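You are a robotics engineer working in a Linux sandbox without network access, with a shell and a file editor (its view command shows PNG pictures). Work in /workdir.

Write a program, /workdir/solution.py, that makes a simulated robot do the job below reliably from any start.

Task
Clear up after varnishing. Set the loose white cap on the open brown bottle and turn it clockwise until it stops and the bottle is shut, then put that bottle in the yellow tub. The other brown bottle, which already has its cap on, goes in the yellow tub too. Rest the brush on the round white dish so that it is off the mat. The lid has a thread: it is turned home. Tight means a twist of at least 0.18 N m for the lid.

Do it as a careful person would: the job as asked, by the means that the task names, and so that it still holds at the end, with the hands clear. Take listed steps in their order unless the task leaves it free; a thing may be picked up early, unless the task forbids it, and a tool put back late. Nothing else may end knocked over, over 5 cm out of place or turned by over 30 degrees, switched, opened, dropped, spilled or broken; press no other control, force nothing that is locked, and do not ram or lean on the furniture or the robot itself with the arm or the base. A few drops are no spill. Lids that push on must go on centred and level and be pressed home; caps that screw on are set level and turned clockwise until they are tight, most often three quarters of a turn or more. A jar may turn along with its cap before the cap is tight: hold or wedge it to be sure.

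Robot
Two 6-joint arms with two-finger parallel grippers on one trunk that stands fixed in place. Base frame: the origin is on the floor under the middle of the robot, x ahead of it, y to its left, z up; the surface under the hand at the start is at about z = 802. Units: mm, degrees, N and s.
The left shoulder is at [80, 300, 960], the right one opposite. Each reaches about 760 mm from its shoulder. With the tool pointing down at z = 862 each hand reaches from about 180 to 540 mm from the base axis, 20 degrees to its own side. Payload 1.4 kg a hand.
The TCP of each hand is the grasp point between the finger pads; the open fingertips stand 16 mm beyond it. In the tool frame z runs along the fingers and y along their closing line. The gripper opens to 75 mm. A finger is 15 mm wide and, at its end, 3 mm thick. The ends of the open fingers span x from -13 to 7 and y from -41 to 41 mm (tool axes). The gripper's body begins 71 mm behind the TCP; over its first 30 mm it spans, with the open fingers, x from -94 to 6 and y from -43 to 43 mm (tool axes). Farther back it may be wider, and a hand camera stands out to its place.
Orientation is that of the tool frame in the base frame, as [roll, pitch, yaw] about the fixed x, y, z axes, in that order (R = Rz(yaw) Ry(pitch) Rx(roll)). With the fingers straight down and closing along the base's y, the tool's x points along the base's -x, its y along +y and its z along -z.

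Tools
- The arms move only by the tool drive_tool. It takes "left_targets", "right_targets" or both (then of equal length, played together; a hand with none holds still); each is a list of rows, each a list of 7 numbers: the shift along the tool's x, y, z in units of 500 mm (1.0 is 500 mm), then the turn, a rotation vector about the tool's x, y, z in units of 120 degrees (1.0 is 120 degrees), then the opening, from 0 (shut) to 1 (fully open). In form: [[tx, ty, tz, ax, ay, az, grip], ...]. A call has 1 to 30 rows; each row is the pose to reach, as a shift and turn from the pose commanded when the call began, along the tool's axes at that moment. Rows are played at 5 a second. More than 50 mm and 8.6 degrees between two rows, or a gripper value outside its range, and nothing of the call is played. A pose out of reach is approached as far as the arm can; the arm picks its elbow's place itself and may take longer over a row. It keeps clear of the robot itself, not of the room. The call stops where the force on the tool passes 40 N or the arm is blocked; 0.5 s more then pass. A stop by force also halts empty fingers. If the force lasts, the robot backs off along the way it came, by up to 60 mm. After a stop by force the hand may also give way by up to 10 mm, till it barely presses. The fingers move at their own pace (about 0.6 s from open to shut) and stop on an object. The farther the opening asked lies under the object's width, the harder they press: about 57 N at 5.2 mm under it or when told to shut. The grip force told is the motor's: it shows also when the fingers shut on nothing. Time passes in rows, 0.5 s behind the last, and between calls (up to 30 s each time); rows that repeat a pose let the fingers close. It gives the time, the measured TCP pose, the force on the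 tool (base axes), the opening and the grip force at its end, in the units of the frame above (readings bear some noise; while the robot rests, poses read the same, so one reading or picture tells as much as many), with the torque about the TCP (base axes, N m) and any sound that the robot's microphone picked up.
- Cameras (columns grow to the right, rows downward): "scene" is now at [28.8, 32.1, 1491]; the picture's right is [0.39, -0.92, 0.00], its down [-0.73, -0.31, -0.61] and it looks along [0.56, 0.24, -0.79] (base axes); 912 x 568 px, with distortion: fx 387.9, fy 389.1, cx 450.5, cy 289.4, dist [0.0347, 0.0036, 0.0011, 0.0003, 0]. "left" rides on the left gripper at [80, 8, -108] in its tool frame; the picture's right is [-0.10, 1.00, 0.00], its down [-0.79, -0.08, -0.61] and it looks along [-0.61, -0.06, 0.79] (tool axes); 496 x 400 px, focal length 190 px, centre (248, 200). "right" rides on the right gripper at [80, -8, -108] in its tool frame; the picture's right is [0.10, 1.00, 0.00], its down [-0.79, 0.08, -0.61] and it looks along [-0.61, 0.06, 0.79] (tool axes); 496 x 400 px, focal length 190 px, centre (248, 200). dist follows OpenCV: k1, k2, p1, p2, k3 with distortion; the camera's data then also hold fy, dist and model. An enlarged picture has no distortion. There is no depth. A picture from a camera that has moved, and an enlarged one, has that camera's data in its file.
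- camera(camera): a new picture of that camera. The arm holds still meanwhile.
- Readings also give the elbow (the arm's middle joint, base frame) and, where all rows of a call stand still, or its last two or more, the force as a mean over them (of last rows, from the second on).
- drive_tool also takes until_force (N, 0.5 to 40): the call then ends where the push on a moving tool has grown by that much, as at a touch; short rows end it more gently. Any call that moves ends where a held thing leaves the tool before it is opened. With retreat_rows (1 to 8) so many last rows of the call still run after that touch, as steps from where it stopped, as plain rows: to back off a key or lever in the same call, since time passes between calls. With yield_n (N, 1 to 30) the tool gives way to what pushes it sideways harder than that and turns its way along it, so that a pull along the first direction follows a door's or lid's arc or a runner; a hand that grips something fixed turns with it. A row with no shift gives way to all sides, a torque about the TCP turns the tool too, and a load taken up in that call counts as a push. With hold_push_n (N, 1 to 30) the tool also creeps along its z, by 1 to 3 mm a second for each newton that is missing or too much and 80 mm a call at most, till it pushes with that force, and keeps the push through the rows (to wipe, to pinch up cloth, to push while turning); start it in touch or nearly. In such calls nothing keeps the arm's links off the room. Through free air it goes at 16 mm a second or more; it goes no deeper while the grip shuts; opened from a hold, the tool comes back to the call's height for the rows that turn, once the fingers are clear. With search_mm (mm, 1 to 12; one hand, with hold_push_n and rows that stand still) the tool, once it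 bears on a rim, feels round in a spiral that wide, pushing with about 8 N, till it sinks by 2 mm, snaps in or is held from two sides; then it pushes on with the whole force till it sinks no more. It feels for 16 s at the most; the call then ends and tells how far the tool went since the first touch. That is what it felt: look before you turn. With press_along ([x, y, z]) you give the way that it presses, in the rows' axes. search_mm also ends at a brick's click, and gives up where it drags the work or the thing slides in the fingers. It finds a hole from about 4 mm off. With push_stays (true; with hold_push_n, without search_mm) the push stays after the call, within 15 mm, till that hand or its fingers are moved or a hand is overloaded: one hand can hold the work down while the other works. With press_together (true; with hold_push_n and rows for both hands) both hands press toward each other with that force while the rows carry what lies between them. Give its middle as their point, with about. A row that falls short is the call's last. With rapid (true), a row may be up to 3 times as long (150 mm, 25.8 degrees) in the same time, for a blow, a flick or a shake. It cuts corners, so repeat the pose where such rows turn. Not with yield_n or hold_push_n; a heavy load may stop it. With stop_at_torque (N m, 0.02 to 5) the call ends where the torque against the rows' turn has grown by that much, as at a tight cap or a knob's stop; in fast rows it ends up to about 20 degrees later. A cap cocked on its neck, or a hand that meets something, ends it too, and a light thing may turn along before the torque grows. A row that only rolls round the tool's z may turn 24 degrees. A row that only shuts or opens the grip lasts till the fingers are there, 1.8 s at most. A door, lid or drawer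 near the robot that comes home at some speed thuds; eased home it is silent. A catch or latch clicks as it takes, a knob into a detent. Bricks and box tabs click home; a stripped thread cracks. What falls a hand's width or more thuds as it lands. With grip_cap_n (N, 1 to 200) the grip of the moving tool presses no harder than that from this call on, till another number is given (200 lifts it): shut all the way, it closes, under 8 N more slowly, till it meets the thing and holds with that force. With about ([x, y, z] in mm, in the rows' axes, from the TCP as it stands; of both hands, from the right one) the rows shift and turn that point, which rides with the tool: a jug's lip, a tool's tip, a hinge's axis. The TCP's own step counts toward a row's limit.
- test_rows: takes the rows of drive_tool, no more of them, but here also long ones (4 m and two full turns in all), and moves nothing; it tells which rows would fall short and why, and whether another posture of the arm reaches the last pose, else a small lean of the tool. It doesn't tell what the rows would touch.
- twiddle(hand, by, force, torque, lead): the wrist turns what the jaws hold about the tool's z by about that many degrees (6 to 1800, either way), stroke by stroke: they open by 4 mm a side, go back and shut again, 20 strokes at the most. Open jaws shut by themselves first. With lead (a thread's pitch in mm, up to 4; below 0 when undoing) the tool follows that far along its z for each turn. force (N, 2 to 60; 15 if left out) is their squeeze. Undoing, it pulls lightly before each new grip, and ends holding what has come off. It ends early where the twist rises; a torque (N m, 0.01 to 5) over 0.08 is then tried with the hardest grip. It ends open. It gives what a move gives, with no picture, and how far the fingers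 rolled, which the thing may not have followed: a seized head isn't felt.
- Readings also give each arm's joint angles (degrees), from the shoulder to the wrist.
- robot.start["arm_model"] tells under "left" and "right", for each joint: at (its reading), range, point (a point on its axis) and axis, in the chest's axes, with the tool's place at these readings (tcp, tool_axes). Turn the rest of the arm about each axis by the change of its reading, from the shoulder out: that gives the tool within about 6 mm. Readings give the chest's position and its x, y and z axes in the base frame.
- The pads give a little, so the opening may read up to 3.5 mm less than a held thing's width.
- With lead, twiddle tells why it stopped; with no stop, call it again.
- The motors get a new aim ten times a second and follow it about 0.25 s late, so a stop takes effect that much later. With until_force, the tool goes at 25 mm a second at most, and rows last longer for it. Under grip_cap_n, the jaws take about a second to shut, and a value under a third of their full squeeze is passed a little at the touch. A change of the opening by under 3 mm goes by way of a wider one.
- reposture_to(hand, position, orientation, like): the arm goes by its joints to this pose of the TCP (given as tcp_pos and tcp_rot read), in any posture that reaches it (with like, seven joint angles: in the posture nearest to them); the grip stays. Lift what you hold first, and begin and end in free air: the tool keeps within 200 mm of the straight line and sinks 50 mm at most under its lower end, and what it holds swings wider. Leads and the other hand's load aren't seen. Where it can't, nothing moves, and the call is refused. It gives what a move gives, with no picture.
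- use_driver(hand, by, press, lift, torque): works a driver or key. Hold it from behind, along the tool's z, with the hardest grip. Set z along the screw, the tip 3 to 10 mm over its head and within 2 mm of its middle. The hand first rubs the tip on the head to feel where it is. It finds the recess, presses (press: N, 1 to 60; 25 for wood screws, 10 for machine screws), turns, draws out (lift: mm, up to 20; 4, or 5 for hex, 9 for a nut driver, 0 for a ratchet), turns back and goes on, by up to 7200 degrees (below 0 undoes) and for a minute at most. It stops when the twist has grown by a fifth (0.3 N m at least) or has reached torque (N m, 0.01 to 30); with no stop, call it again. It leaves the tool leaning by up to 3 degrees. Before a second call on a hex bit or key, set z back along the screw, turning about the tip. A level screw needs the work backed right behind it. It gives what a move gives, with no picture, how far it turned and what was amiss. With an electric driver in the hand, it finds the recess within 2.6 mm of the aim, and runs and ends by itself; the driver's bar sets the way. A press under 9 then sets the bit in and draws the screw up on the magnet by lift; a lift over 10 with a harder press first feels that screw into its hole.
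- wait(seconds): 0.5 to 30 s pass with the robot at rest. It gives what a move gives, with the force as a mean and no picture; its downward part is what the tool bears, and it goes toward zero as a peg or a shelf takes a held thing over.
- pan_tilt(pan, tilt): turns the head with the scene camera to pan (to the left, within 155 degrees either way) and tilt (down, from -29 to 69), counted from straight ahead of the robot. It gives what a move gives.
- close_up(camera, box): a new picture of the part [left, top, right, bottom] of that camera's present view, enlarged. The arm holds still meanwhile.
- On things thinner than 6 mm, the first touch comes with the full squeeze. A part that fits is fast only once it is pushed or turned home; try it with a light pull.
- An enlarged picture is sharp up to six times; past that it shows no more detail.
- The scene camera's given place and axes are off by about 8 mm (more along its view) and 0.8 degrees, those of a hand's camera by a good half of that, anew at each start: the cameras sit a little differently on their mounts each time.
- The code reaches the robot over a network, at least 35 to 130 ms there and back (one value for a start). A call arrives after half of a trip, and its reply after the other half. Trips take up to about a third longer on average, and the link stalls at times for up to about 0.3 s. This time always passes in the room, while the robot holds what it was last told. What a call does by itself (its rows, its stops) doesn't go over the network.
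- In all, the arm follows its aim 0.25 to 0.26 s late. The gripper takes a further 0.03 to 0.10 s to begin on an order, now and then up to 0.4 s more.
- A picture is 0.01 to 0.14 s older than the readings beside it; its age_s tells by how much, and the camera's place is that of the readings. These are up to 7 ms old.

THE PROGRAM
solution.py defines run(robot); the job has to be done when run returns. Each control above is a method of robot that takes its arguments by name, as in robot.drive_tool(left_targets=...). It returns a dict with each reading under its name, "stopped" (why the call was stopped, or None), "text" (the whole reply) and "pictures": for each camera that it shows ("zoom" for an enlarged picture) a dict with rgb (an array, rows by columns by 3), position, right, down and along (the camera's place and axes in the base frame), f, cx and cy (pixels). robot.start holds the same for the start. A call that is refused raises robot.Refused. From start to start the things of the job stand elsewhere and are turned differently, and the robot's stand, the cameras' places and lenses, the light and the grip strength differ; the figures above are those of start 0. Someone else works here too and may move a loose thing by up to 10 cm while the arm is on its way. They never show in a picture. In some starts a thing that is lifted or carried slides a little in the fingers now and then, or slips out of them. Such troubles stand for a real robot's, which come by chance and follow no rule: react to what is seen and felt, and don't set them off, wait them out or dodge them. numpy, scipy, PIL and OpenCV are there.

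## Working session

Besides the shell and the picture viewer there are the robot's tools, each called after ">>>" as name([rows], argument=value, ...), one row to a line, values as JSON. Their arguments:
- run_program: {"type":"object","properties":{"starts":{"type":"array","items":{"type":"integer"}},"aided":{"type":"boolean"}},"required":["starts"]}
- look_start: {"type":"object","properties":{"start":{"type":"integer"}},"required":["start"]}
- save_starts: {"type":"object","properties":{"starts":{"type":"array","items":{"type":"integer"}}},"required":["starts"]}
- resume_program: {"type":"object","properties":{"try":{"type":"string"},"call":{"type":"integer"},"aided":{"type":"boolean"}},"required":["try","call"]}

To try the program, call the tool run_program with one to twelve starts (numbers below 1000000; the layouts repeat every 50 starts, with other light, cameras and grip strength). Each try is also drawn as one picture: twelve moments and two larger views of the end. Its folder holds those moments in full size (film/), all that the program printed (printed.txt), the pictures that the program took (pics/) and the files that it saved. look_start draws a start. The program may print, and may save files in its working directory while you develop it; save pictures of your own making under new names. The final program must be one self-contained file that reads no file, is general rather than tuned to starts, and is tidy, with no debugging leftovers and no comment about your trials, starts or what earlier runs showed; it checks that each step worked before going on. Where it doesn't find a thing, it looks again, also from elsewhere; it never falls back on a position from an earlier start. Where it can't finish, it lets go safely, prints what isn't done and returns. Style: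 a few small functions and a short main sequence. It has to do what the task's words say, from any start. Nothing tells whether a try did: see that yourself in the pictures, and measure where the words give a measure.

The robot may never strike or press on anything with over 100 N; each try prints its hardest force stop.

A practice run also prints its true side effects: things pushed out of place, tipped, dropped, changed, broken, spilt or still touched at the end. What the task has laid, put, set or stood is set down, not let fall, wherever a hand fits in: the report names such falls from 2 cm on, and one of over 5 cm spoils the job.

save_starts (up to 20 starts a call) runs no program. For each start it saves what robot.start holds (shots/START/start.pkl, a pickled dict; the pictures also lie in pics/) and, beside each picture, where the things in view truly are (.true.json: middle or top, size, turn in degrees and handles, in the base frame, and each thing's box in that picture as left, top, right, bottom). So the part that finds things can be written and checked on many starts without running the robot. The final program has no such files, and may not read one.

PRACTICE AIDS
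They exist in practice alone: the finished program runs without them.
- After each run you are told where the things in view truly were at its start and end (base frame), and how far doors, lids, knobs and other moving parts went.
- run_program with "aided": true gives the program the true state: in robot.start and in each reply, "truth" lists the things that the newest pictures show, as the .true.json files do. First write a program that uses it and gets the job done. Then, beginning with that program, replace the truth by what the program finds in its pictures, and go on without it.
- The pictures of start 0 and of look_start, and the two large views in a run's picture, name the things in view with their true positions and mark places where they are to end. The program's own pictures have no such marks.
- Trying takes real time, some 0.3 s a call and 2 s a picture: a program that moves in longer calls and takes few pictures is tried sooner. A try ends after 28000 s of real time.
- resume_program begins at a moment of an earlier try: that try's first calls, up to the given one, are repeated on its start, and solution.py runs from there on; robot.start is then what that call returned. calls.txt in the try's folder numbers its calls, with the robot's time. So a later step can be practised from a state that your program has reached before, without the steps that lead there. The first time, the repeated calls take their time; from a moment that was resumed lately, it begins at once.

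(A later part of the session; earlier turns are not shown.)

```bash
cd /workdir && sed -n 1,520p solution.py
```

```text
"""Clear up after varnishing: cap the open bottle, put both bottles in the tub, rest the brush on the dish.

Lengths are in mm and angles in degrees. A frame is a 4 x 4 matrix in the base frame. A hand's pose is
[x, y, z, heading, tilt]: its closing line is level, and its fingers lean by tilt toward the heading.
A thing's frame has its origin under its middle; "held" is that frame as seen from the tool.

The main sequence is at the end. It first learns the errors of the arms and cameras from the things on the mat.
Before each step it looks at all things anew, and it repeats a step till the pictures show it done.
"""
import collections
import itertools

import cv2
import numpy as np
from numpy.linalg import inv, norm
from scipy.optimize import least_squares
from scipy.spatial.transform import Rotation

TABLE = 801.0


class Trouble(Exception):
    """A step did not work."""


# A useless picture can make a fit fail; that is met like any other trouble, by looking again.
TROUBLES = Trouble, ValueError, cv2.error


# ---------------------------------------------------------------- frames

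def shift(x, y=0.0, z=0.0):
    frame = np.eye(4)
    frame[:3, 3] = x, y, z
    return frame


def turn(axis, angle):
    c, s = np.cos(np.radians(angle)), np.sin(np.radians(angle))
    i, j = {'x': (1, 2), 'y': (2, 0), 'z': (0, 1)}[axis]
    frame = np.eye(4)
    frame[i, i], frame[i, j], frame[j, i], frame[j, j] = c, -s, s, c
    return frame


def nudge(change):
    """The frame of a shift (first three numbers) and a rotation vector (last three)."""
    frame = shift(*change[:3])
    frame[:3, :3] = cv2.Rodrigues(np.radians(change[3:]))[0]
    return frame


def as_change(frame):
    return np.r_[frame[:3, 3], Rotation.from_matrix(frame[:3, :3]).as_rotvec(degrees=True)]


def apply(frame, points):
    return np.asarray(points) @ frame[:3, :3].T + frame[:3, 3]


def bearing(vector):
    return np.degrees(np.arctan2(vector[1], vector[0]))


def wrap(angle):
    return (angle + 180) % 360 - 180


def tool_frame(pose):
    return shift(*pose[:3]) @ turn('z', pose[3]) @ turn('y', 180 - pose[4])


def tool_pose(frame):
    heading = wrap(bearing(frame[:, 1]) - 90)
    fingers = (turn('z', -heading) @ frame)[:, 2]
    return np.array([*frame[:3, 3], heading, bearing([-fingers[2], fingers[0]])])


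# ---------------------------------------------------------------- the arm's geometry

SHOULDER, UPPER_ARM, FOREARM, WRIST, HAND = 20.0, 264.0, 252.2, 73.9, (44.0, 0.0, 166.4)
JOINT_LOW = np.array([-145, -85, 3, -72, -86, -116])
JOINT_HIGH = np.array([145, 115, 159, 100, 86, 116])
JOINT_AXES = 'zyyyxz'
LINKS = [shift(SHOULDER), shift(0, 0, UPPER_ARM), shift(0, 0, FOREARM), shift(0, 0, WRIST), np.eye(4), shift(*HAND)]


def chain(base, joints):
    """The frames of the six joints and of the tool."""
    frames = [base]
    for axis, angle, link in zip(JOINT_AXES, joints, LINKS):
        frames.append(frames[-1] @ turn(axis, angle) @ link)
    return frames


def solve_joints(base, tool):
    """Joint angles for a tool frame; out of reach, the elbow comes out straight."""
    wrist = apply(tool, np.negative(HAND)) - base[:3, 3]
    swing = bearing(wrist)
    axes = turn('z', -swing) @ tool
    pitch = np.arctan2(axes[0, 2], axes[2, 2]) % (2 * np.pi)
    out = np.hypot(*wrist[:2]) - SHOULDER - WRIST * np.sin(pitch)
    high = wrist[2] - WRIST * np.cos(pitch)
    cosine = (out ** 2 + high ** 2 - UPPER_ARM ** 2 - FOREARM ** 2) / (2 * UPPER_ARM * FOREARM)
    elbow = np.arccos(np.clip(cosine, -1, 1))
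    lift = np.arctan2(out, high) - np.arctan2(FOREARM * np.sin(elbow), UPPER_ARM + FOREARM * np.cos(elbow))
    rest = [lift, elbow, pitch - lift - elbow, -np.arcsin(axes[1, 2]), np.arctan2(axes[1, 0], axes[1, 1])]
    return np.array([swing, *np.degrees(rest)])


# ---------------------------------------------------------------- the things, as convex coloured parts

def lathe(*rings, core=(0.0, 0.0)):
    """Points of a solid given by (height, radius) rings, drawn round a rectangle of half-sizes core."""
    angles = (np.arange(48) + 0.5) * np.pi / 24
    circle = np.c_[np.cos(angles), np.sin(angles)]
    return np.vstack([np.c_[circle * radius + np.sign(circle) * core, np.full(48, height)] for height, radius in rings])


def slab(*stations):
    """Points of a flat, slightly sloping piece given by (x, half-width) stations."""
    return np.array([(x, side * half, z + x / 22) for x, half in stations for side in (-1, 1) for z in (6.0, 10.0)])


def bottle_body(shoulder):
    slope = (0, 20.1), (3, 19.6), (6, 18.2), (16, 11.5)
    return lathe((0, 19), (2, 20.1), *[(shoulder + height, radius) for height, radius in slope])


def cap_body(foot):
    return lathe((foot, 13), (foot + 10, 13), (foot + 11, 12))


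COLLAR = lathe((63.5, 13), (65, 13))
SHAPES = {
    'open bottle': [('brown', bottle_body(47)), ('white', COLLAR), ('brown', lathe((65, 10.1), (76, 10.1)))],
    'capped bottle': [('brown', bottle_body(47)), ('white', np.vstack([COLLAR, cap_body(69)]))],
    'other bottle': [('brown', bottle_body(40)), ('white', cap_body(61))],
    'cap': [('grey', cap_body(0)), ('white', lathe((10.1, 12.9), (11, 12)))],
    'held cap': [('shaded', cap_body(0))],
    'tub': [('yellow', lathe((0, 6), (4.5, 13.3), (53.3, 13.3), (55, 11.6), core=(51.7, 36.7)))],
    'dish': [('white', lathe((0, 36.2), (28, 42), (29, 41)))],
    'brush': [('wood', slab((-85, 2), (-81, 8), (-72, 10.8), (-62, 11.7), (-50, 11), (-21, 7.2))),
              ('wood', slab((-21, 7.2), (-2, 14), (11.5, 18)))],
}
# Each thing's bulk: the half-sizes of a rectangle, the radius drawn round it, and the height.
BULKS = {'open bottle': (0, 0, 20, 76), 'capped bottle': (0, 0, 20, 80), 'other bottle': (0, 0, 20, 72),
         'cap': (0, 0, 13, 11), 'tub': (52, 37, 13, 55), 'dish': (0, 0, 42, 29), 'brush': (75, 9, 10, 13)}
# The headings to try for the things that are not round.
HEADINGS = {'tub': range(0, 180, 15), 'brush': range(0, 360, 12)}
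FALLEN = {'fallen ' + name: name for name in ('open bottle', 'capped bottle', 'other bottle')}
LYING = shift(-40, 0, 20) @ turn('y', 90)
SHAPES.update({name: [(colour, apply(LYING, part)) for colour, part in SHAPES[FALLEN[name]]] for name in FALLEN})
BULKS.update(dict.fromkeys(FALLEN, (20, 0, 20, 40)))
HEADINGS.update(dict.fromkeys(FALLEN, range(0, 360, 15)))
# How much brighter than the mat the pale colours are, and the mix of channels in which each colour's edges show.
PALE = {'white': 1.6, 'shaded': 1.35, 'grey': 1.1}
CONTRAST = {'brown': (1, 0, -1), 'wood': (1, 0, -0.6), 'yellow': (0, 1, -1), **dict.fromkeys(PALE, (0, 0, 0.5))}
LABELS = {colour: label for label, colour in enumerate(CONTRAST, 1)}


def distance(points, name, frame):
    """About how far the points lie outside the thing."""
    long, wide, radius, height = BULKS[name]
    local = apply(inv(frame), points)
    aside = norm(np.maximum(np.abs(local[..., :2]) - (long, wide), 0), axis=-1) - radius
    if name == 'tub':
        aside = np.abs(aside + 2) - 2
    return np.maximum(aside, np.abs(local[..., 2] - height / 2) - height / 2)


def has_colour(colour, rgb):
    """Which of the values, given in units of the mat's grey, are of that colour."""
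    r, g, b = np.moveaxis(rgb, -1, 0)
    if colour in PALE:
        return (b > PALE[colour]) & (r < 1.35 * b)
    if colour == 'wood':
        return (r > 1.13 * b) & (r - b > 0.2) & (g < 1.8 * b)
    if colour == 'yellow':
        return (g > 1.5 * b) & (g - b > 0.25) & (g - b > 0.64 * (r - b))
    return (r > 1.35 * b) & (r - b > 0.2) & (g - b < 0.64 * (r - b))


# ---------------------------------------------------------------- pictures

def camera_frame(picture):
    frame = shift(*picture['position'])
    frame[:3, :3] = np.c_[picture['right'], picture['down'], picture['along']]
    return frame


class View:
    """An undistorted picture in units of the mat's grey, with the camera that took it."""

    def __init__(self, picture, eye):
        self.eye, self.given = eye, camera_frame(picture)
        self.frame = eye.true_frame(self.given)
        self.f = np.array([picture['f'], picture.get('fy', picture['f'])])
        self.centre = np.array([picture['cx'], picture['cy']]) - 0.5
        image = np.asarray(picture['rgb'], np.float32)
        if 'dist' in picture:
            lens = np.array([[self.f[0], 0, self.centre[0]], [0, self.f[1], self.centre[1]], [0, 0, 1]])
            image = cv2.undistort(image, lens, np.array(picture['dist'], float))
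        self.size = np.array(image.shape[1::-1])
        image = cv2.GaussianBlur(image, (0, 0), 0.6)
        self.image = image / self.mat_grey(image)
        self.masks = {colour: has_colour(colour, self.image).astype(np.float32) for colour in CONTRAST}

    def mat_grey(self, image):
        pixels = np.mgrid[0:self.size[0]:4, 0:self.size[1]:4].reshape(2, -1).T
        values = image[pixels[:, 1], pixels[:, 0]] + 0.5
        plain = values.max(1) < 1.4 * values.min(1)
        on_mat = plain & in_work_area(self.on_level(pixels, TABLE))
        values = values[on_mat] if on_mat.sum() > 100 else values
        return np.median(values[values[:, 1] < 2.2 * np.percentile(values[:, 1], 35)], axis=0)

    def project(self, points, frame=None):
        local = apply(inv(self.frame if frame is None else frame), points)
        return local[..., :2] / np.maximum(local[..., 2:], 1.0) * self.f + self.centre

    def rays(self, pixels):
        return np.insert((pixels - self.centre) / self.f, 2, 1, axis=-1) @ self.frame[:3, :3].T

    def on_level(self, pixels, z):
        """Where the rays through these pixels meet the level z."""
        rays = self.rays(pixels)
        return self.frame[:3, 3] + rays * ((z - self.frame[2, 3]) / np.minimum(rays[..., 2:], -1e-3))

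    def slide(self, point, pixels, height):
        """The least shift that moves the point by these pixels, with height mm upward counted as 20 mm sideways."""
        ray, away = self.rays(self.project(point) + pixels), point - self.frame[:3, 3]
        weighed = ray * (1, 1, (20 / height) ** 2)
        return ray * (weighed @ away) / (weighed @ ray) - away

    def sample(self, pixels):
        return cv2.remap(self.image, pixels.astype(np.float32), None, cv2.INTER_LINEAR, borderMode=cv2.BORDER_REPLICATE)

    def holds(self, pixels, margin=0):
        return np.all((pixels >= margin) & (pixels < self.size - margin), axis=-1)

    def scale(self, point):
        """Pixels per mm at that point."""
        return self.f[0] / max(apply(inv(self.frame), point)[2], 30.0)


def in_work_area(points):
    return (points[..., 0] > 190) & (points[..., 0] < 900) & (np.abs(points[..., 1]) < 570)


def skin(name, frame):
    return apply(frame, np.vstack([part for _, part in SHAPES[name]]))


def middle(name, frame):
    points = skin(name, np.eye(4))
    return apply(frame, (points.min(0) + points.max(0)) / 2)


def outlines(view, name, frame):
    """For each part, from far to near, its colour and its outline's corners in the thing's frame and in the picture.

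    A bottle's white parts are left out where they are seen against the room instead of the mat.
    """
    found, rays = [], [apply(frame, points.mean(0)) - view.frame[:3, 3] for _, points in SHAPES[name]]
    for ray, (colour, points) in sorted(zip(rays, SHAPES[name]), key=lambda part: -norm(part[0])):
        if colour == 'white' and 'bottle' in name and ray[2] > -0.16 * norm(ray):
            continue
        pixels = view.project(apply(frame, points))
        hull = cv2.convexHull(pixels.astype(np.float32), returnPoints=False).ravel()
        found.append((colour, points[hull], pixels[hull]))
    return found


def match(view, name, frame, reach=0, height=0.01):
    """How well the thing fits the picture (1 at best), and its frame after the best slide of up to reach pixels.

    Grey parts count for nothing here, since they may look like the mat.
    """
    parts = outlines(view, name, frame)
    centre = middle(name, frame)
    band = max(2, int(5 * view.scale(centre)))
    corners = np.vstack([pixels for _, _, pixels in parts])
    low = np.floor(corners.min(0)).astype(int) - band
    size = np.ceil(corners.max(0)).astype(int) + band - low
    if np.any(size > 2 * view.size):
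        return -1.0, frame
    drawn = np.zeros(size[::-1], np.uint8)
    for colour, _, pixels in parts:
        cv2.fillConvexPoly(drawn, np.round((pixels - low) * 16).astype(np.int32), LABELS[colour], shift=4)
    telling = (cv2.dilate(drawn, np.ones((2 * band - 1,) * 2, np.uint8)) > 0) & (drawn != LABELS['grey'])
    window = shift(*(reach - low))[:2, [0, 1, 3]]
    scores = 0
    for colour in {colour for colour, _, _ in parts} - {'grey'}:
        mask = cv2.warpAffine(view.masks[colour], window, tuple(size + 2 * reach), flags=cv2.INTER_NEAREST)
        wanted = np.where(drawn == LABELS[colour], 1.0, -0.6 * telling).astype(np.float32)
        scores = scores + cv2.matchTemplate(mask, wanted, cv2.TM_CCORR)
    _, best, _, place = cv2.minMaxLoc(scores)
    frame = shift(*view.slide(centre, np.subtract(place, reach), height)) @ frame
    return best / np.count_nonzero(drawn * telling), frame


def find_edges(view, name, frame, reach):
    """Points of the outline with their normals and the edges within reach mm; and what share has an edge."""
    parts = outlines(view, name, frame)
    reach = max(2.5, reach * view.scale(middle(name, frame)))
    steps = np.arange(-reach - 2, reach + 2.1, 0.5)
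    found, count = [], 0
    for index, (colour, points, pixels) in enumerate(parts):
        sides = np.roll(pixels, -1, 0) - pixels
        ends = np.cumsum(norm(sides, axis=1))
        along = (np.arange(48) + 0.5) / 48 * ends[-1]
        k = np.searchsorted(ends, along)
        part = 1 - ((ends[k] - along) / norm(sides[k], axis=1))[:, None]
        points = points[k] + part * (np.roll(points, -1, 0)[k] - points[k])
        pixels = view.project(apply(frame, points))
        normals = sides[k][:, ::-1] * (1, -1) / norm(sides[k], axis=1)[:, None]
        line = view.sample(pixels[:, None] + steps[:, None] * normals[:, None])
        level = line @ CONTRAST[colour]
        drop = (level[:, 2:-6] + level[:, 3:-5] - level[:, 5:-3] - level[:, 6:-2]) / 2
        inside = has_colour(colour, 1.5 * line[:, :-8]) | has_colour(colour, 1.5 * line[:, 1:-7])
        peak = (drop * inside * (1 - 0.4 * (steps[4:-4] / reach) ** 2)).argmax(1).clip(1, drop.shape[1] - 2)
        before, top, after = (drop[np.arange(48), peak + d] for d in (-1, 0, 1))
        offset = steps[4 + peak] + 0.25 * (before - after) / np.minimum(before - 2 * top + after, -1e-6)
        shown = view.holds(pixels, 3)
        for _, _, cover in parts[index + 1:]:
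            shown &= [cv2.pointPolygonTest(cover.astype(np.float32), tuple(pixel), True) < -1 for pixel in pixels]
        good = shown & (top > 0.08) & (top >= np.maximum(before, after)) & inside[np.arange(48), peak]
        found.append(np.c_[points, normals, pixels + offset[:, None] * normals][good])
        count += shown.sum()
    return np.vstack(found), sum(map(len, found)) / max(count, 1)


def edge_gaps(view, edges, frame, camera=None):
    """How far, in pixels, the thing's outline lies outside the edges that were found."""
    return np.sum((view.project(apply(frame, edges[:, :3]), camera) - edges[:, 5:]) * edges[:, 3:5], axis=1)


def refine(view, name, frame, freedom, reaches=(6, 2.5, 1.2, 0.7)):
    """Fit the thing to the picture's edges; freedom says how far it may shift and turn about the base axes."""
    def moved(change):
        return shift(*centre) @ nudge(change[:6] * freedom) @ shift(*-centre) @ frame

    def misfit(change):
        return np.r_[soften((edge_gaps(view, edges, moved(change)) + change[6] / 2) / noise), change]

    centre, change = middle(name, frame), np.zeros(7)
    for reach in reaches:
        edges, _ = find_edges(view, name, moved(change), reach)
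        if len(edges) >= 8:
            noise = max(0.4, 0.15 * reach * view.scale(centre))
            change = least_squares(misfit, change, max_nfev=12).x
    return moved(change)


def soften(errors):
    """Errors whose squares grow only slowly, so that stray edges count for little."""
    return np.sign(errors) * np.sqrt(np.log1p(errors ** 2))


def leeway(name, height, lean=0):
    return np.array([20, 20, height, lean, lean, 20 if name in HEADINGS else 0])


def quality(view, name, frame):
    """How well both the colours and the edges bear the thing out (1 at best)."""
    return min(match(view, name, frame)[0], find_edges(view, name, frame, 1.5)[1])


def search(view, name):
    """The places on the mat where the picture shows something like the thing, as (score, frame), best first."""
    colour = next(colour for colour, _ in SHAPES[name] if colour != 'grey')
    mask = cv2.morphologyEx(view.masks[colour], cv2.MORPH_CLOSE, np.ones((3, 3))).astype(np.uint8)
    _, _, stats, centres = cv2.connectedComponentsWithStats(mask)
    found = []
    for (_, _, width, height, area), pixel in zip(stats[1:], centres[1:]):
        poses = [turn('z', heading) for heading in HEADINGS.get(name, [0])]
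        point = view.on_level(pixel, TABLE + middle(name, poses[0])[2])
        frames = [shift(*point - middle(name, pose)) @ pose for pose in poses]
        expected = sum(cv2.contourArea(p.astype(np.float32)) for _, _, p in outlines(view, name, frames[0]))
        if in_work_area(point) and 0.15 * expected < area < 12 * expected:
            _, frame = max((match(view, name, f, int(max(width, height) // 2)) for f in frames), key=lambda m: m[0])
            frame = refine(view, name, frame, leeway(name, 0.3))
            found.append((quality(view, name, frame), frame))
    return sorted([(score, frame) for score, frame in found if in_work_area(frame[:3, 3])], key=lambda m: -m[0])


def spot(view, name, frame, reach, height, lean=0, least=0.5):
    """The thing's frame as the view shows it within reach mm of the given one, or None."""
    centre = middle(name, frame)
    if not view.holds(view.project(centre), 5):
        return None
    _, frame = match(view, name, frame, int(reach * view.scale(centre)) + 1, height)
    frame = refine(view, name, frame, leeway(name, height, lean))
    return frame if quality(view, name, frame) > least else None


# ---------------------------------------------------------------- what is known, and how well

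class Belief:
    """A joint estimate (mean and covariance) of the robot's own errors and of the things' places."""

    def __init__(self):
        self.slots, self.mean, self.cov = {}, np.zeros(0), np.zeros((0, 0))

    def __getitem__(self, name):
        return self.mean[self.slots[name]]

    def assume(self, name, values, doubt):
        if name not in self.slots:
            self.slots[name] = len(self.mean) + np.arange(len(doubt))
            self.mean, self.cov = np.pad(self.mean, (0, len(doubt))), np.pad(self.cov, (0, len(doubt)))
        slots = self.slots[name]
        self.mean[slots] = values
        self.cov[slots] = self.cov[:, slots] = 0
        self.cov[slots, slots] = np.square(doubt)

    def learn(self, names, misfit, limit=30):
        """Adjust the named estimates till misfit() is least, unless that would be too great a surprise."""
        def errors(change):
            self.mean = before + gain @ change
            return np.r_[misfit(), change]

        before, slots = self.mean, np.concatenate([self.slots[name] for name in names])
        gain = self.cov[:, slots] @ inv(np.linalg.cholesky(self.cov[np.ix_(slots, slots)])).T
        fit = least_squares(errors, np.zeros(len(slots)), method='lm', max_nfev=200)
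        if 2 * fit.cost > limit:
            self.mean = before
            return False
        self.mean = before + gain @ fit.x
        self.cov = self.cov + gain @ (inv(fit.jac.T @ fit.jac) - np.eye(len(slots))) @ gain.T
        return True


# ---------------------------------------------------------------- the robot

# For each joint: how far it trails its aim, the least move that it follows, and its stiffness in N m per degree.
FRICTION = np.array([0.22, 0.65, 0.35, 0.25, 0.17, 0.33])
PLAY = np.array([0.05, 0.12, 0.12, 0.15, 0.12, 0.3])
STIFFNESS = np.radians([80, 80, 80, 10, 10, 10])
SAG = np.array([0.0, 0.5, 0.8])
HAND_CAMERA = shift(80, 0, -108)


class Eye:
    """A camera whose given place is corrected by what has been learnt of its errors."""

    def __init__(self, cell, name):
        self.cell, self.name = cell, name

    def look(self):
        return View(self.cell.call('camera', camera=self.name)['pictures'][self.name], self)

    def zoom(self, view, points, room=1.5):
        """An enlarged picture of the points, which the plain view shows."""
        pixels = view.project(points)
        half = np.clip((room * np.ptp(pixels, axis=0) / view.size).max(), 1 / 6, 0.8) * view.size / 2
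        centre = np.clip((pixels.min(0) + pixels.max(0)) / 2, half, view.size - half)
        box = np.round(np.r_[centre - half, centre + half]).astype(int).tolist()
        return View(self.cell.call('close_up', camera=self.name, box=box)['pictures']['zoom'], self)


class Head(Eye):
    def true_frame(self, given):
        pan, tilt = self.cell.now['head pan, tilt']
        mount = shift(*given[:3, 3]) @ turn('z', pan) @ turn('y', tilt)
        return mount @ nudge(self.cell.belief['scene']) @ inv(mount) @ given


class Arm(Eye):
    """An arm that is told true poses: it allows for its joints' offsets, sag and friction."""

    def __init__(self, cell, side):
        super().__init__(cell, side)
        self.sign = 1 if side == 'left' else -1
        self.base = shift(60, 300 * self.sign, 960)
        self.sent, self.opening, self.load = self.read_frame(), 1.0, None

    def read(self, what):
        return np.array(self.cell.now[f'{self.name}_{what}'])

    def read_frame(self):
        frame = shift(*self.read('tcp_pos'))
        frame[:3, :3] = Rotation.from_euler('xyz', self.read('tcp_rot'), degrees=True).as_matrix()
        return frame

    def joints(self):
        return solve_joints(self.base, self.read_frame())

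    def aim(self):
        return solve_joints(self.base, self.sent)

    def joint_errors(self, joints):
        errors = self.cell.belief[self.name]
        return errors[:6] + np.r_[0, (SAG + errors[6:9]) * np.sin(np.radians(np.cumsum(joints[1:4]))), 0, 0]

    def frame(self):
        """Where the tool truly is."""
        joints = self.joints()
        return chain(self.base, joints + self.joint_errors(joints))[-1]

    def pose(self):
        return tool_pose(self.frame())

    def true_frame(self, given):
        mount = HAND_CAMERA @ nudge(self.cell.belief[self.name][9:]) @ inv(HAND_CAMERA)
        return self.frame() @ mount @ inv(self.read_frame()) @ given

    def joints_for(self, frame):
        """The joint readings at which the tool truly has that frame."""
        joints = solve_joints(self.base, frame)
        return joints - self.joint_errors(joints - self.joint_errors(joints))

    def polar(self, pose):
        """A pose as [radius, swing, z, heading against the swing, tilt] about the shoulder."""
        away = pose[:2] - self.base[:2, 3]
        return np.array([norm(away), bearing(away), pose[2], wrap(pose[3] - bearing(away)), pose[4]])

    def unpolar(self, polar):
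        place = apply(self.base @ turn('z', polar[1]), [polar[0], 0, 0])
        return np.array([*place[:2], polar[2], polar[1] + polar[3], polar[4]])
```

```bash
cd /workdir && sed -n 520,1040p solution.py
```

```text
        return np.array([*place[:2], polar[2], polar[1] + polar[3], polar[4]])

    def give(self, joints, push):
        """How far the aim must lie beyond these joint angles for the tool to push down with that force."""
        frames = chain(self.base, joints)
        torques = [frame[:3, 'xyz'.index(axis)] @ np.cross(frames[-1][:3, 3] - frame[:3, 3], [0, 0, -push]) / 1000
                   for axis, frame in zip(JOINT_AXES, frames)]
        return torques / STIFFNESS

    def rest(self):
        """Make the pose that the arm has the commanded one."""
        self.sent = self.read_frame()
        self.cell.call('reposture_to', hand=self.name, position=self.read('tcp_pos').tolist(),
                       orientation=self.read('tcp_rot').tolist(), like=self.read('joint angles').tolist())

    def send(self, frames):
        """Play one row for each tool frame, and check that the arm has followed."""
        rows = [[*(as_change(inv(self.sent) @ f) / np.repeat([500, 120], 3)).tolist(), self.opening] for f in frames]
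        reply = self.cell.call('drive_tool', **{self.name + '_targets': rows})
        self.sent = frames[-1]
        astray = norm((self.sent - self.read_frame())[:3, 3]) > 70
        if reply['stopped']:
            self.sent = self.read_frame()
        elif astray or 'out of reach' in reply['text']:
            self.rest()
        if astray or reply['stopped']:
            raise Trouble(f"the {self.name} arm did not get there: {reply['stopped'] or 'it fell short'}")

    def play(self, aims, step):
        """Drive through these joint aims by up to step mm a row, starting and ending softly."""
        aims = np.array([self.aim(), *np.clip(aims, JOINT_LOW, JOINT_HIGH)])
        frames = [chain(self.base, aim)[-1] for aim in aims]
        moves = [as_change(inv(a) @ b) for a, b in zip(frames, frames[1:])]
        way = np.cumsum([0] + [max(norm(move[:3]), 6 * norm(move[3:]), 1e-6) / step for move in moves])
        calls = int(way[-1] / 13) + 1
        times = np.linspace(0, 1, int(1.9 * way[-1] / calls) + 4)[1:]
        for call in range(calls):
            marks = (call + times ** 3 * (10 - 15 * times + 6 * times ** 2)) * way[-1] / calls
            self.send([chain(self.base, aim)[-1] for aim in np.transpose([np.interp(marks, way, a) for a in aims.T])])

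    def go(self, *poses, step=45, push=0):
        """Move through the poses, each joint aimed ahead by its friction; push is a downward force to keep up."""
        corners = [self.polar(np.asarray(pose, float)) for pose in (self.pose(), *poses)]
        way = [self.unpolar(p) for a, b in zip(corners, corners[1:]) for p in np.linspace(a, b, 13)[1:]]
        joints = np.array([self.joints()] + [self.joints_for(tool_frame(pose)) for pose in way])
        aims, slack = [], np.zeros(6)
        for before, after in zip(joints, joints[1:]):
            slack = np.clip(slack + (after - before) / PLAY, -1, 1)
            aims.append(after + slack * FRICTION + self.give(after, push))
        self.play(aims, step)

    def settle(self, pose, within=1.5):
        """Go slowly to the pose, then urge on the joints that stick short of it, unless the hand rests on something."""
        self.go(pose, step=12)
        goal = self.joints_for(tool_frame(pose))
        urge = (self.aim() - goal) / FRICTION
        for _ in range(12):
            if norm((self.pose() - pose)[:3] * (1, 1, 0.6)) < within or self.read('wrist_force')[2] > 7:
                break
            left = goal - self.joints()
            way = np.sign(left) * (np.abs(left) > PLAY)
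            urge = np.clip(np.where(way * urge > 0, urge + 0.3 * way, 0.6 * way), -2.5, 2.5)
            self.send([chain(self.base, np.clip(goal + urge * FRICTION, JOINT_LOW, JOINT_HIGH))[-1]])
        if norm((self.pose() - pose)[:3]) > 8:
            raise Trouble(f'the {self.name} arm does not get where it should')

    def relax(self):
        """Stop pushing on whatever the hand touches."""
        self.play([self.joints()], 12)

    def dip(self, depth, push):
        """Sink from the shoulder alone, so that the other joints add no sideways error."""
        joints = self.joints()
        joints[1] += np.degrees(depth / (self.polar(self.pose())[0] - SHOULDER)) + FRICTION[1]
        self.play([joints, joints + self.give(joints, push)], 6)

    def grip(self, gap):
        """Open or shut the fingers to that gap and return the gap that they keep."""
        self.opening = gap / 75
        self.send([self.sent] * 2)
        return float(self.read('finger_gap'))


class Things(dict):
    """The frames of the things that have been found, by name."""

    def __missing__(self, name):
        raise Trouble(f'the {name} is not to be found')


class Cell:
    """The robot, its latest readings and what is known of the things."""

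    def __init__(self, robot):
        self.robot, self.now = robot, robot.start
        self.tight, self.tub_drawn, self.setbacks = False, False, 0
        self.head, self.arms = Head(self, 'scene'), [Arm(self, 'right'), Arm(self, 'left')]
        self.forget()

    def forget(self):
        self.belief, self.things, self.ground, self.right_limit = Belief(), Things(), [], -np.inf
        self.belief.assume('scene', 0, [8, 6, 6, 0.6, 0.6, 0.6])
        for arm in self.arms:
            self.belief.assume(arm.name, 0, [0.5, 1.5, 1.5, 2, 2, 2.3, 0.5, 0.4, 0.3, 4, 4, 4, 0.4, 0.4, 0.4])

    def call(self, tool, **arguments):
        try:
            reply = getattr(self.robot, tool)(**arguments)
        except self.robot.Refused as refusal:
            raise Trouble(f'{tool} was refused: {refusal}') from refusal
        if 'head pan, tilt' in reply:
            self.now = reply
        return reply


# ---------------------------------------------------------------- finding the things

THINGS = ('tub', 'open bottle', 'other bottle', 'dish', 'brush', 'cap')
# The states in which each thing may be found.
GUISES = [('tub',), ('dish',), ('other bottle', 'fallen other bottle'), ('brush',),
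          ('open bottle', 'capped bottle', 'fallen open bottle', 'fallen capped bottle'), ('cap',)]


def standing(x, y, heading=0.0):
    return shift(x, y, TABLE) @ turn('z', heading)


def explained(cell, view, name, frame):
    """Whether the line of sight to that frame passes through another thing."""
    pixel = view.project(middle(name, frame))
    line = np.array([view.on_level(pixel, TABLE + height) for height in range(1, 80, 4)])
    guises = next(guises for guises in GUISES if name in guises)
    others = [other for other in cell.things if other not in guises and (other, HOMES.get(name)) != ('tub', 'tub')]
    return any(distance(line, other, cell.things[other]).min() < 0 for other in others)


def close_by(view, frame):
    return norm((frame - view.frame)[:3, 3]) < 250


def hints(cell, view, name):
    """Frames at which the view may show the thing, each with its credit: first where it was, then elsewhere."""
    if name in cell.things:
        frame = spot(view, name, cell.things[name], 10, 2 if close_by(view, cell.things[name]) else 0.3, least=0.25)
        if frame is not None:
            yield 0.2, frame
    for score, frame in search(view, name):
        if score > 0.15 and not explained(cell, view, name, frame):
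            yield 0, frame


def levelled(view, name, frame, level):
    """The frame, slid along the line of sight to that level."""
    centre = middle(name, frame)
    return shift(*view.on_level(view.project(centre), centre[2] - frame[2, 3] + level) - centre) @ frame


def find(cell, view, name):
    """Check the view's hints of the thing in enlarged pictures; return the best (score, picture, frame) or None."""
    best = 0.6, None, None
    for credit, hint in itertools.islice(hints(cell, view, name), 4):
        close = view.eye.zoom(view, skin(name, hint))
        near = close_by(view, hint) and name != 'brush'
        _, frame = match(close, name, hint, 10, 3 if near else 0.01)
        frame = refine(close, name, frame, leeway(name, 3 if near else 8))
        if name == 'tub' and frame[:, 0] @ cell.things.get(name, frame)[:, 0] < 0:
            frame = frame @ turn('z', 180)
        score = credit + quality(close, name, frame) + 0.2 * in_tub(cell, name, hint)
        if score > best[0]:
            best = score, close, frame if near else levelled(close, name, frame, hint[2, 3])
        if score > 0.75:
            break
    return best if best[1] else None


def apart(name, frame, other):
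    """How far the thing has to move to get from one frame to the other."""
    if name not in HEADINGS:
        return norm((frame - other)[:, 3])
    return norm(skin(name, frame) - skin(name, other), axis=1).max()


def note(cell, name, frame):
    """Note the thing's new frame, and take along what stands in the tub."""
    if name == 'tub' and name in cell.things:
        for bottle in [thing for thing in (*BOTTLES, *FALLEN) if at_home(cell, thing)]:
            cell.things[bottle] = frame @ inv(cell.things[name]) @ cell.things[bottle]
    cell.things[name] = frame


def learn_from(cell, view, name, frame):
    """Improve the estimates of the camera and of the thing from the thing's edges in the view."""
    def misfit():
        camera = view.eye.true_frame(view.given) @ nudge(cell.belief['jitter'])
        return edge_gaps(view, edges, standing(*cell.belief[name]), camera) / noise

    edges, _ = find_edges(view, name, frame, 1.5)
    blur = 0.25 + 0.25 * view.scale(middle(name, frame))
    edges = edges[np.abs(edge_gaps(view, edges, frame)) < 2 * blur]
    noise = blur * np.sqrt(len(edges) / 8)
    if len(edges) < 15 or not cell.belief.learn([view.eye.name, name, 'jitter'], misfit):
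        return False
    view.frame = view.eye.true_frame(view.given)
    cell.things.update({thing: standing(*cell.belief[thing]) for thing in cell.things})
    return True


def learn_all(cell, view):
    """Learn from each known thing in a hand's view; once one has served, the others are sought close by."""
    cell.belief.assume('jitter', 0, [0.6, 0.6, 0.6, 0.12, 0.12, 0.12])
    reach = 60
    for name in list(cell.things):
        frame = spot(view, name, cell.things[name], reach, 8)
        if frame is not None and learn_from(cell, view, name, frame):
            reach = 25


def survey(cell, view):
    """Add to the known things those that the view shows."""
    cell.belief.assume('jitter', 0, [0.3, 0.3, 0.3, 0.03, 0.03, 0.03])
    for name in THINGS:
        found = None if name in cell.things else find(cell, view, name)
        if found:
            _, close, frame = found
            cell.things[name] = frame
            cell.belief.assume(name, [*frame[:2, 3], bearing(frame[:, 0])], [99, 99, 20 if name in HEADINGS else 0.01])
            learn_from(cell, close, name, refine(close, name, frame, leeway(name, 8)))
            view.frame = close.frame


def mat_edge(view):
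    """The y at which the dark mat ends on the right."""
    places = np.mgrid[520:850:10, -100:-700:-5, TABLE:TABLE + 1].T[0]
    pale = np.percentile(view.sample(view.project(places))[..., 1], 25, axis=1) > 1.5
    return places[pale, 0, 1].max(initial=-700)


def fingertip(view, point):
    """The pixel of the black fingertip that stands against something pale near that point."""
    corner = np.round(view.project(point)).astype(int) - 45
    window = view.sample(np.mgrid[0:90, 0:110].T + corner).mean(2)
    limit = window.min() + 0.3 * (np.median(window[:40]) - window.min())
    dark = cv2.morphologyEx((window <= limit).astype(np.uint8), cv2.MORPH_OPEN, np.ones((3, 3)))
    _, labels, stats, _ = cv2.connectedComponentsWithStats(dark)
    rows, columns = np.nonzero(labels == 1 + stats[1:, cv2.CC_STAT_AREA].argmax())
    return corner + (columns[rows < rows.min() + 3].mean(), rows.min() - 0.5)


def learn_fingertips(cell, arm):
    """Learn how the hand's camera sits from where it sees the open fingertips."""
    def misfit():
        return (view.project(apply(arm.frame(), tips), arm.true_frame(view.given)) - seen).ravel() / 0.7

    view = View(cell.call('close_up', camera=arm.name, box=[168, 120, 328, 249])['pictures']['zoom'], arm)
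    tips = np.array([[5.0, side * (arm.read('finger_gap') / 2 + 1.1), 16] for side in (-1, 1)])
    seen = np.array([fingertip(view, tip) for tip in apply(arm.frame(), tips)])
    return cell.belief.learn([arm.name], misfit, 16)


# ---------------------------------------------------------------- getting to know the robot

FIXTURE_GAP, NEAR_GROUND = 45, np.array([(410, -150), (410, 150)])
# Poses about the shoulder from which a hand's camera sees its fingertips against the wall, and the mat.
WALL_VIEWS = [(330, 16, 1130, -8, 78), (330, 16, 1130, 2, 78), (330, 16, 1130, -18, 72)]
MAT_VIEWS = [(260, 32, 1020, 0, 20), (400, 18, 980, 60, 10), (400, 50, 980, -60, 10), (480, 30, 960, 0, 40)]


def inward(arm, polar):
    """A pose given about the shoulder, with its angles counted toward the robot's middle."""
    return arm.unpolar(np.multiply(polar, [1, -arm.sign, 1, -arm.sign, 1]))


def glide(arm, pose):
    """Move through the air; from the shoulder and back, swing inward to pass the fixtures beside the mat."""
    ends = [arm.polar(arm.pose()), arm.polar(pose)]
    swing = -arm.sign * max(20, *[-arm.sign * end[1] for end in ends])
    lane = [arm.unpolar([end[0], swing, *end[2:]]) for end in ends]
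    arm.go(*lane * int((ends[0][0] < 200) != (ends[1][0] < 200)), pose)


def tucked(arm, swing):
    return arm.unpolar((180, swing, 1010, 0, 25))


def park(arm):
    """Draw the hand up and back to the shoulder; the left one also swings out of the head's sight."""
    parked = tucked(arm, 55 if arm.name == 'left' else 0)
    if norm(arm.pose()[:3] - parked[:3]) > 20:
        rise(arm)
        glide(arm, parked)


def clear_way(cell, arm=None):
    for other in cell.arms:
        if other is not arm:
            park(other)


def calibrate(cell, arm):
    for polar in WALL_VIEWS:
        glide(arm, inward(arm, polar))
        if learn_fingertips(cell, arm):
            break
    for polar in MAT_VIEWS:
        glide(arm, inward(arm, polar))
        view = arm.look()
        learn_all(cell, view)
        survey(cell, view)


def get_ready(cell):
    """Find the things and learn the robot's errors from them; start over if something was moved meanwhile."""
    for arm in cell.arms:
        arm.rest()
        rise(arm)
        arm.go(tucked(arm, arm.polar(arm.pose())[1]))
        park(arm)
    cell.call('pan_tilt', pan=0, tilt=56)
    for _ in range(3):
        cell.forget()
        survey(cell, cell.head.look())
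        in_sight = list(cell.things)
        for arm in cell.arms[::-1]:
            calibrate(cell, arm)
            park(arm)
        cell.ground = [frame[:2, 3] for frame in cell.things.values()] + list(NEAR_GROUND)
        view = cell.head.look()
        cell.right_limit = min([mat_edge(view)] + [y - 25 for _, y in cell.ground]) - FIXTURE_GAP
        if all(spot(view, name, cell.things[name], 1, 1, least=0.3) is not None for name in in_sight):
            break


def sweep(cell):
    """Views of the mat: the head's, and then each hand's from several places."""
    yield cell.head.look()
    for arm in cell.arms:
        clear_way(cell, arm)
        for polar in MAT_VIEWS:
            glide(arm, inward(arm, polar))
            yield arm.look()


def identify(cell, view, guises):
    """Note the thing in the guise that fits the view best; return whether any does."""
    best = 0, None, None
    for guise in sorted(guises, key=lambda guise: guise not in cell.things):
        found = find(cell, view, guise) if best[0] < 0.85 else None
        if found and found[0] > best[0]:
            best = found[0], guise, found[2]
    _, name, frame = best
    if name:
        for guise in set(guises) - {name}:
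            cell.things.pop(guise, None)
        note(cell, name, frame)
    return name is not None


def take_stock(cell):
    """Park the hands and find anew each thing that they don't hold; forget what is nowhere to be seen."""
    def sought(guises):
        return guises != ('cap',) or 'open bottle' in cell.things or 'fallen open bottle' in cell.things

    clear_way(cell)
    wanted = [guises for guises in GUISES if not any(arm.load and arm.load[0] in guises for arm in cell.arms)]
    for view in sweep(cell):
        wanted = [guises for guises in wanted if sought(guises) and not identify(cell, view, guises)]
        if not wanted:
            break
    for name in set(sum(wanted, ())) - {'tub', 'dish'}:
        cell.things.pop(name, None)
    clear_way(cell)


# ---------------------------------------------------------------- choosing grips and places

BOTTLES = 'capped bottle', 'other bottle'
HOMES = {'cap': 'open bottle', 'brush': 'dish', **dict.fromkeys((*BOTTLES, *FALLEN), 'tub')}
# Where each thing may be gripped: how far along it, how high the fingers end, and its width there.
GRIPS = {'cap': [(0, 0.5, 26)], 'capped bottle': [(0, 67, 26)], 'other bottle': [(0, 59, 26)],
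         'open bottle': [(0, 66, 23)], 'brush': [(20, 1, 38), (-62, 1, 22)]}
GRIPS.update({name: [(-14, 8, 40), (top - 35, 10, width)] for name in FALLEN for _, top, width in GRIPS[FALLEN[name]]})
TILTS = (10, 20, 30, 37, 44, 50, 58, 65, 72)
FINGER_END = (6.5, 0, 16)
# How far each joint likes to stay from its limits; the front and the top of the robot's own stand.
EASY_ROOM = np.array([10, 10, 60, 15, 40, 40])
STAND = 205, 1015
NECK, TUB_FLOOR, DISH_RIM = 76, 4, 29
RISE = shift(0, 0, 65)
LEAN = 20
FIRST_TURN = [turn('z', -angle) for angle in range(15, 91, 15)]


def hand_points(gap):
    """Points on the fingers, the gripper's body and, last, the camera, in the tool frame."""
    fingers = [(x, side * (gap / 2 + thick), 16 - 87 * back) for back in np.linspace(0, 1, 9) for side in (-1, 1)
               for thick in (0, 3 + 17 * back) for x in np.linspace(7, -8 - 86 * back, 2 + int(6 * back))]
    body = itertools.product(np.linspace(-94, 7, 6), np.linspace(-55, 55, 7), [-75])
    camera = itertools.product((20, 45, 70, 95), (-20, 0, 20), (-100, -125))
    return np.array([*fingers, *body, *camera])


HAND_BULK = hand_points(50)


def hold(height, tilt, along=0, heading=0):
    """The frame of a thing in the tool's, if the leaning fingers come down to that height on it."""
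    finger_end = shift(along, 0, height) @ turn('z', heading) @ shift(tilt / 8 - 5) @ turn('y', 180 - tilt)
    return shift(*FINGER_END) @ inv(finger_end)


def righting_grip(name):
    """The (held, width) grip on a fallen bottle's top from which a quarter turn of the wrist stands it up."""
    along, height, width = GRIPS[name][-1]
    return hold(height, -18, along), width


def holding(frame, held):
    """The hand's pose at which the held thing has that frame."""
    return tool_pose(frame @ inv(held))


def turned(places):
    return [(cost, frame @ turn('z', angle)) for cost, frame in places for angle in range(0, 360, 15)]


def tightness(room):
    return (max(22 - room, 0) / 8) ** 2


def strain(arm, tool):
    """How awkward the tool frame is for the arm: near its limits, twisted, or swung out toward the fixtures."""
    joints = arm.joints_for(tool)
    room = np.minimum(joints - JOINT_LOW, JOINT_HIGH - joints)
    elbow, wrist = (link[:3, 3] for link in chain(arm.base, joints)[2:4])
    if room.min() < 4 or (wrist[0] < STAND[0] and wrist[2] < STAND[1]):
        return np.inf
    outward = max(arm.sign * joints[0] + 10, 0)
    bulk = np.vstack([apply(tool, HAND_BULK), np.linspace(elbow, wrist, 5) - (0, 40, 0)])
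    rightmost = bulk[bulk[:, 0] > 250, 1].min(initial=0)
    return (np.sum((np.maximum(EASY_ROOM - room, 0) / 25) ** 2) + norm(joints[4:] / 90) ** 2 + (outward / 20) ** 2
            + tightness(rightmost - arm.cell.right_limit))


def clearance(cell, points, but):
    return min([distance(points, name, frame).min() for name, frame in cell.things.items() if name not in but] + [99])


def crowding(cell, tool, gap, but):
    """How near the hand comes to the things, and its camera to the mat (0 if it is well clear)."""
    points = apply(tool, hand_points(gap))
    room = min(clearance(cell, points, but), points[-24:, 2].min() - TABLE)
    return np.inf if room < 4 else tightness(room)


def best_place(cell, arm, held, places, gap, but, moves=(RISE,)):
    """Of the (cost, frame) places for a held thing, the one where the hand is best off, also after the moves."""
    def tools(frame):
        return [frame @ move @ inv(held) for move in (np.eye(4), *moves)]

    ahead = [(cost, frame) for cost, frame in places if abs(arm.polar(holding(frame, held))[3]) < 115]
    rated = [(cost + max(strain(arm, tool) for tool in tools(frame)), frame) for cost, frame in ahead]
    best = np.inf, None
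    for cost, frame in sorted(rated, key=lambda place: place[0]):
        if cost >= best[0]:
            break
        cost += max(crowding(cell, tool, gap, but) for tool in tools(frame))
        best = min(best, (cost, frame), key=lambda place: place[0])
    return best


def nearest_arm(cell, frame):
    return min(cell.arms, key=lambda arm: norm(frame[:2, 3] - arm.base[:2, 3]))


def in_tub(cell, name, frame):
    if HOMES.get(name) != 'tub' or 'tub' not in cell.things:
        return False
    x, y, _ = apply(inv(cell.things['tub']), middle(name, frame))
    return abs(x) < 55 and abs(y) < 40


def at_home(cell, name):
    """Whether the bottle is known to be in the tub, or the brush to lie across the dish."""
    if name not in cell.things or HOMES.get(name) not in cell.things:
        return False
    x, y, z = apply(inv(cell.things[HOMES[name]]), middle(name, cell.things[name]))
    return z > DISH_RIM - 4 and np.hypot(x, y) < 75 if name == 'brush' else in_tub(cell, name, cell.things[name])


def tub_places(cell, name):
    """Places on the tub's floor; those to one side, as the arm comes, leave room for the next bottle."""
    tub, places = cell.things['tub'], []
    facing = turn('z', -bearing(tub[:2, 3] - nearest_arm(cell, tub).base[:2, 3]))
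    for cost, long, wide in ((0, 32, 15), (1.5, 38, 23)):
        for x, y in itertools.product((-long, -long / 2, 0, long / 2, long), (-wide, wide)):
            frame = tub @ shift(x, y, TUB_FLOOR)
            room = clearance(cell, apply(frame, [0, 0, 30]), (name, 'tub')) - 20
            aside = abs(apply(facing, (frame - tub)[:3, 3])[1])
            if room > 3:
                places.append((cost + (max(15 - room, 0) / 8) ** 2 + (45 - aside) / 20, frame))
    return places


def home_places(cell, name):
    if name == 'cap':
        return turned([(0, cell.things['open bottle'] @ shift(0, 0, NECK))])
    if name == 'brush':
        return [(0, frame @ shift(-15)) for _, frame in turned([(0, cell.things['dish'] @ shift(0, 0, DISH_RIM))])]
    return turned(tub_places(cell, name))


def free_places(cell, name):
    """Free places on the mat between where things have stood, best where the next grip can take the thing on."""
    def off_reach(site):
        home = None if name in FALLEN else cell.things.get(HOMES.get(name))
        arm = nearest_arm(cell, standing(*site) if home is None else home)
        return abs(norm(site - arm.base[:2, 3]) - (400 if home is None else 490)) / 50

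    def righting(frame):
        held, _ = righting_grip(name)
        return min(max(best_place(cell, arm, held, [(0, frame @ turn('z', error))], 50, [name])[0]
```

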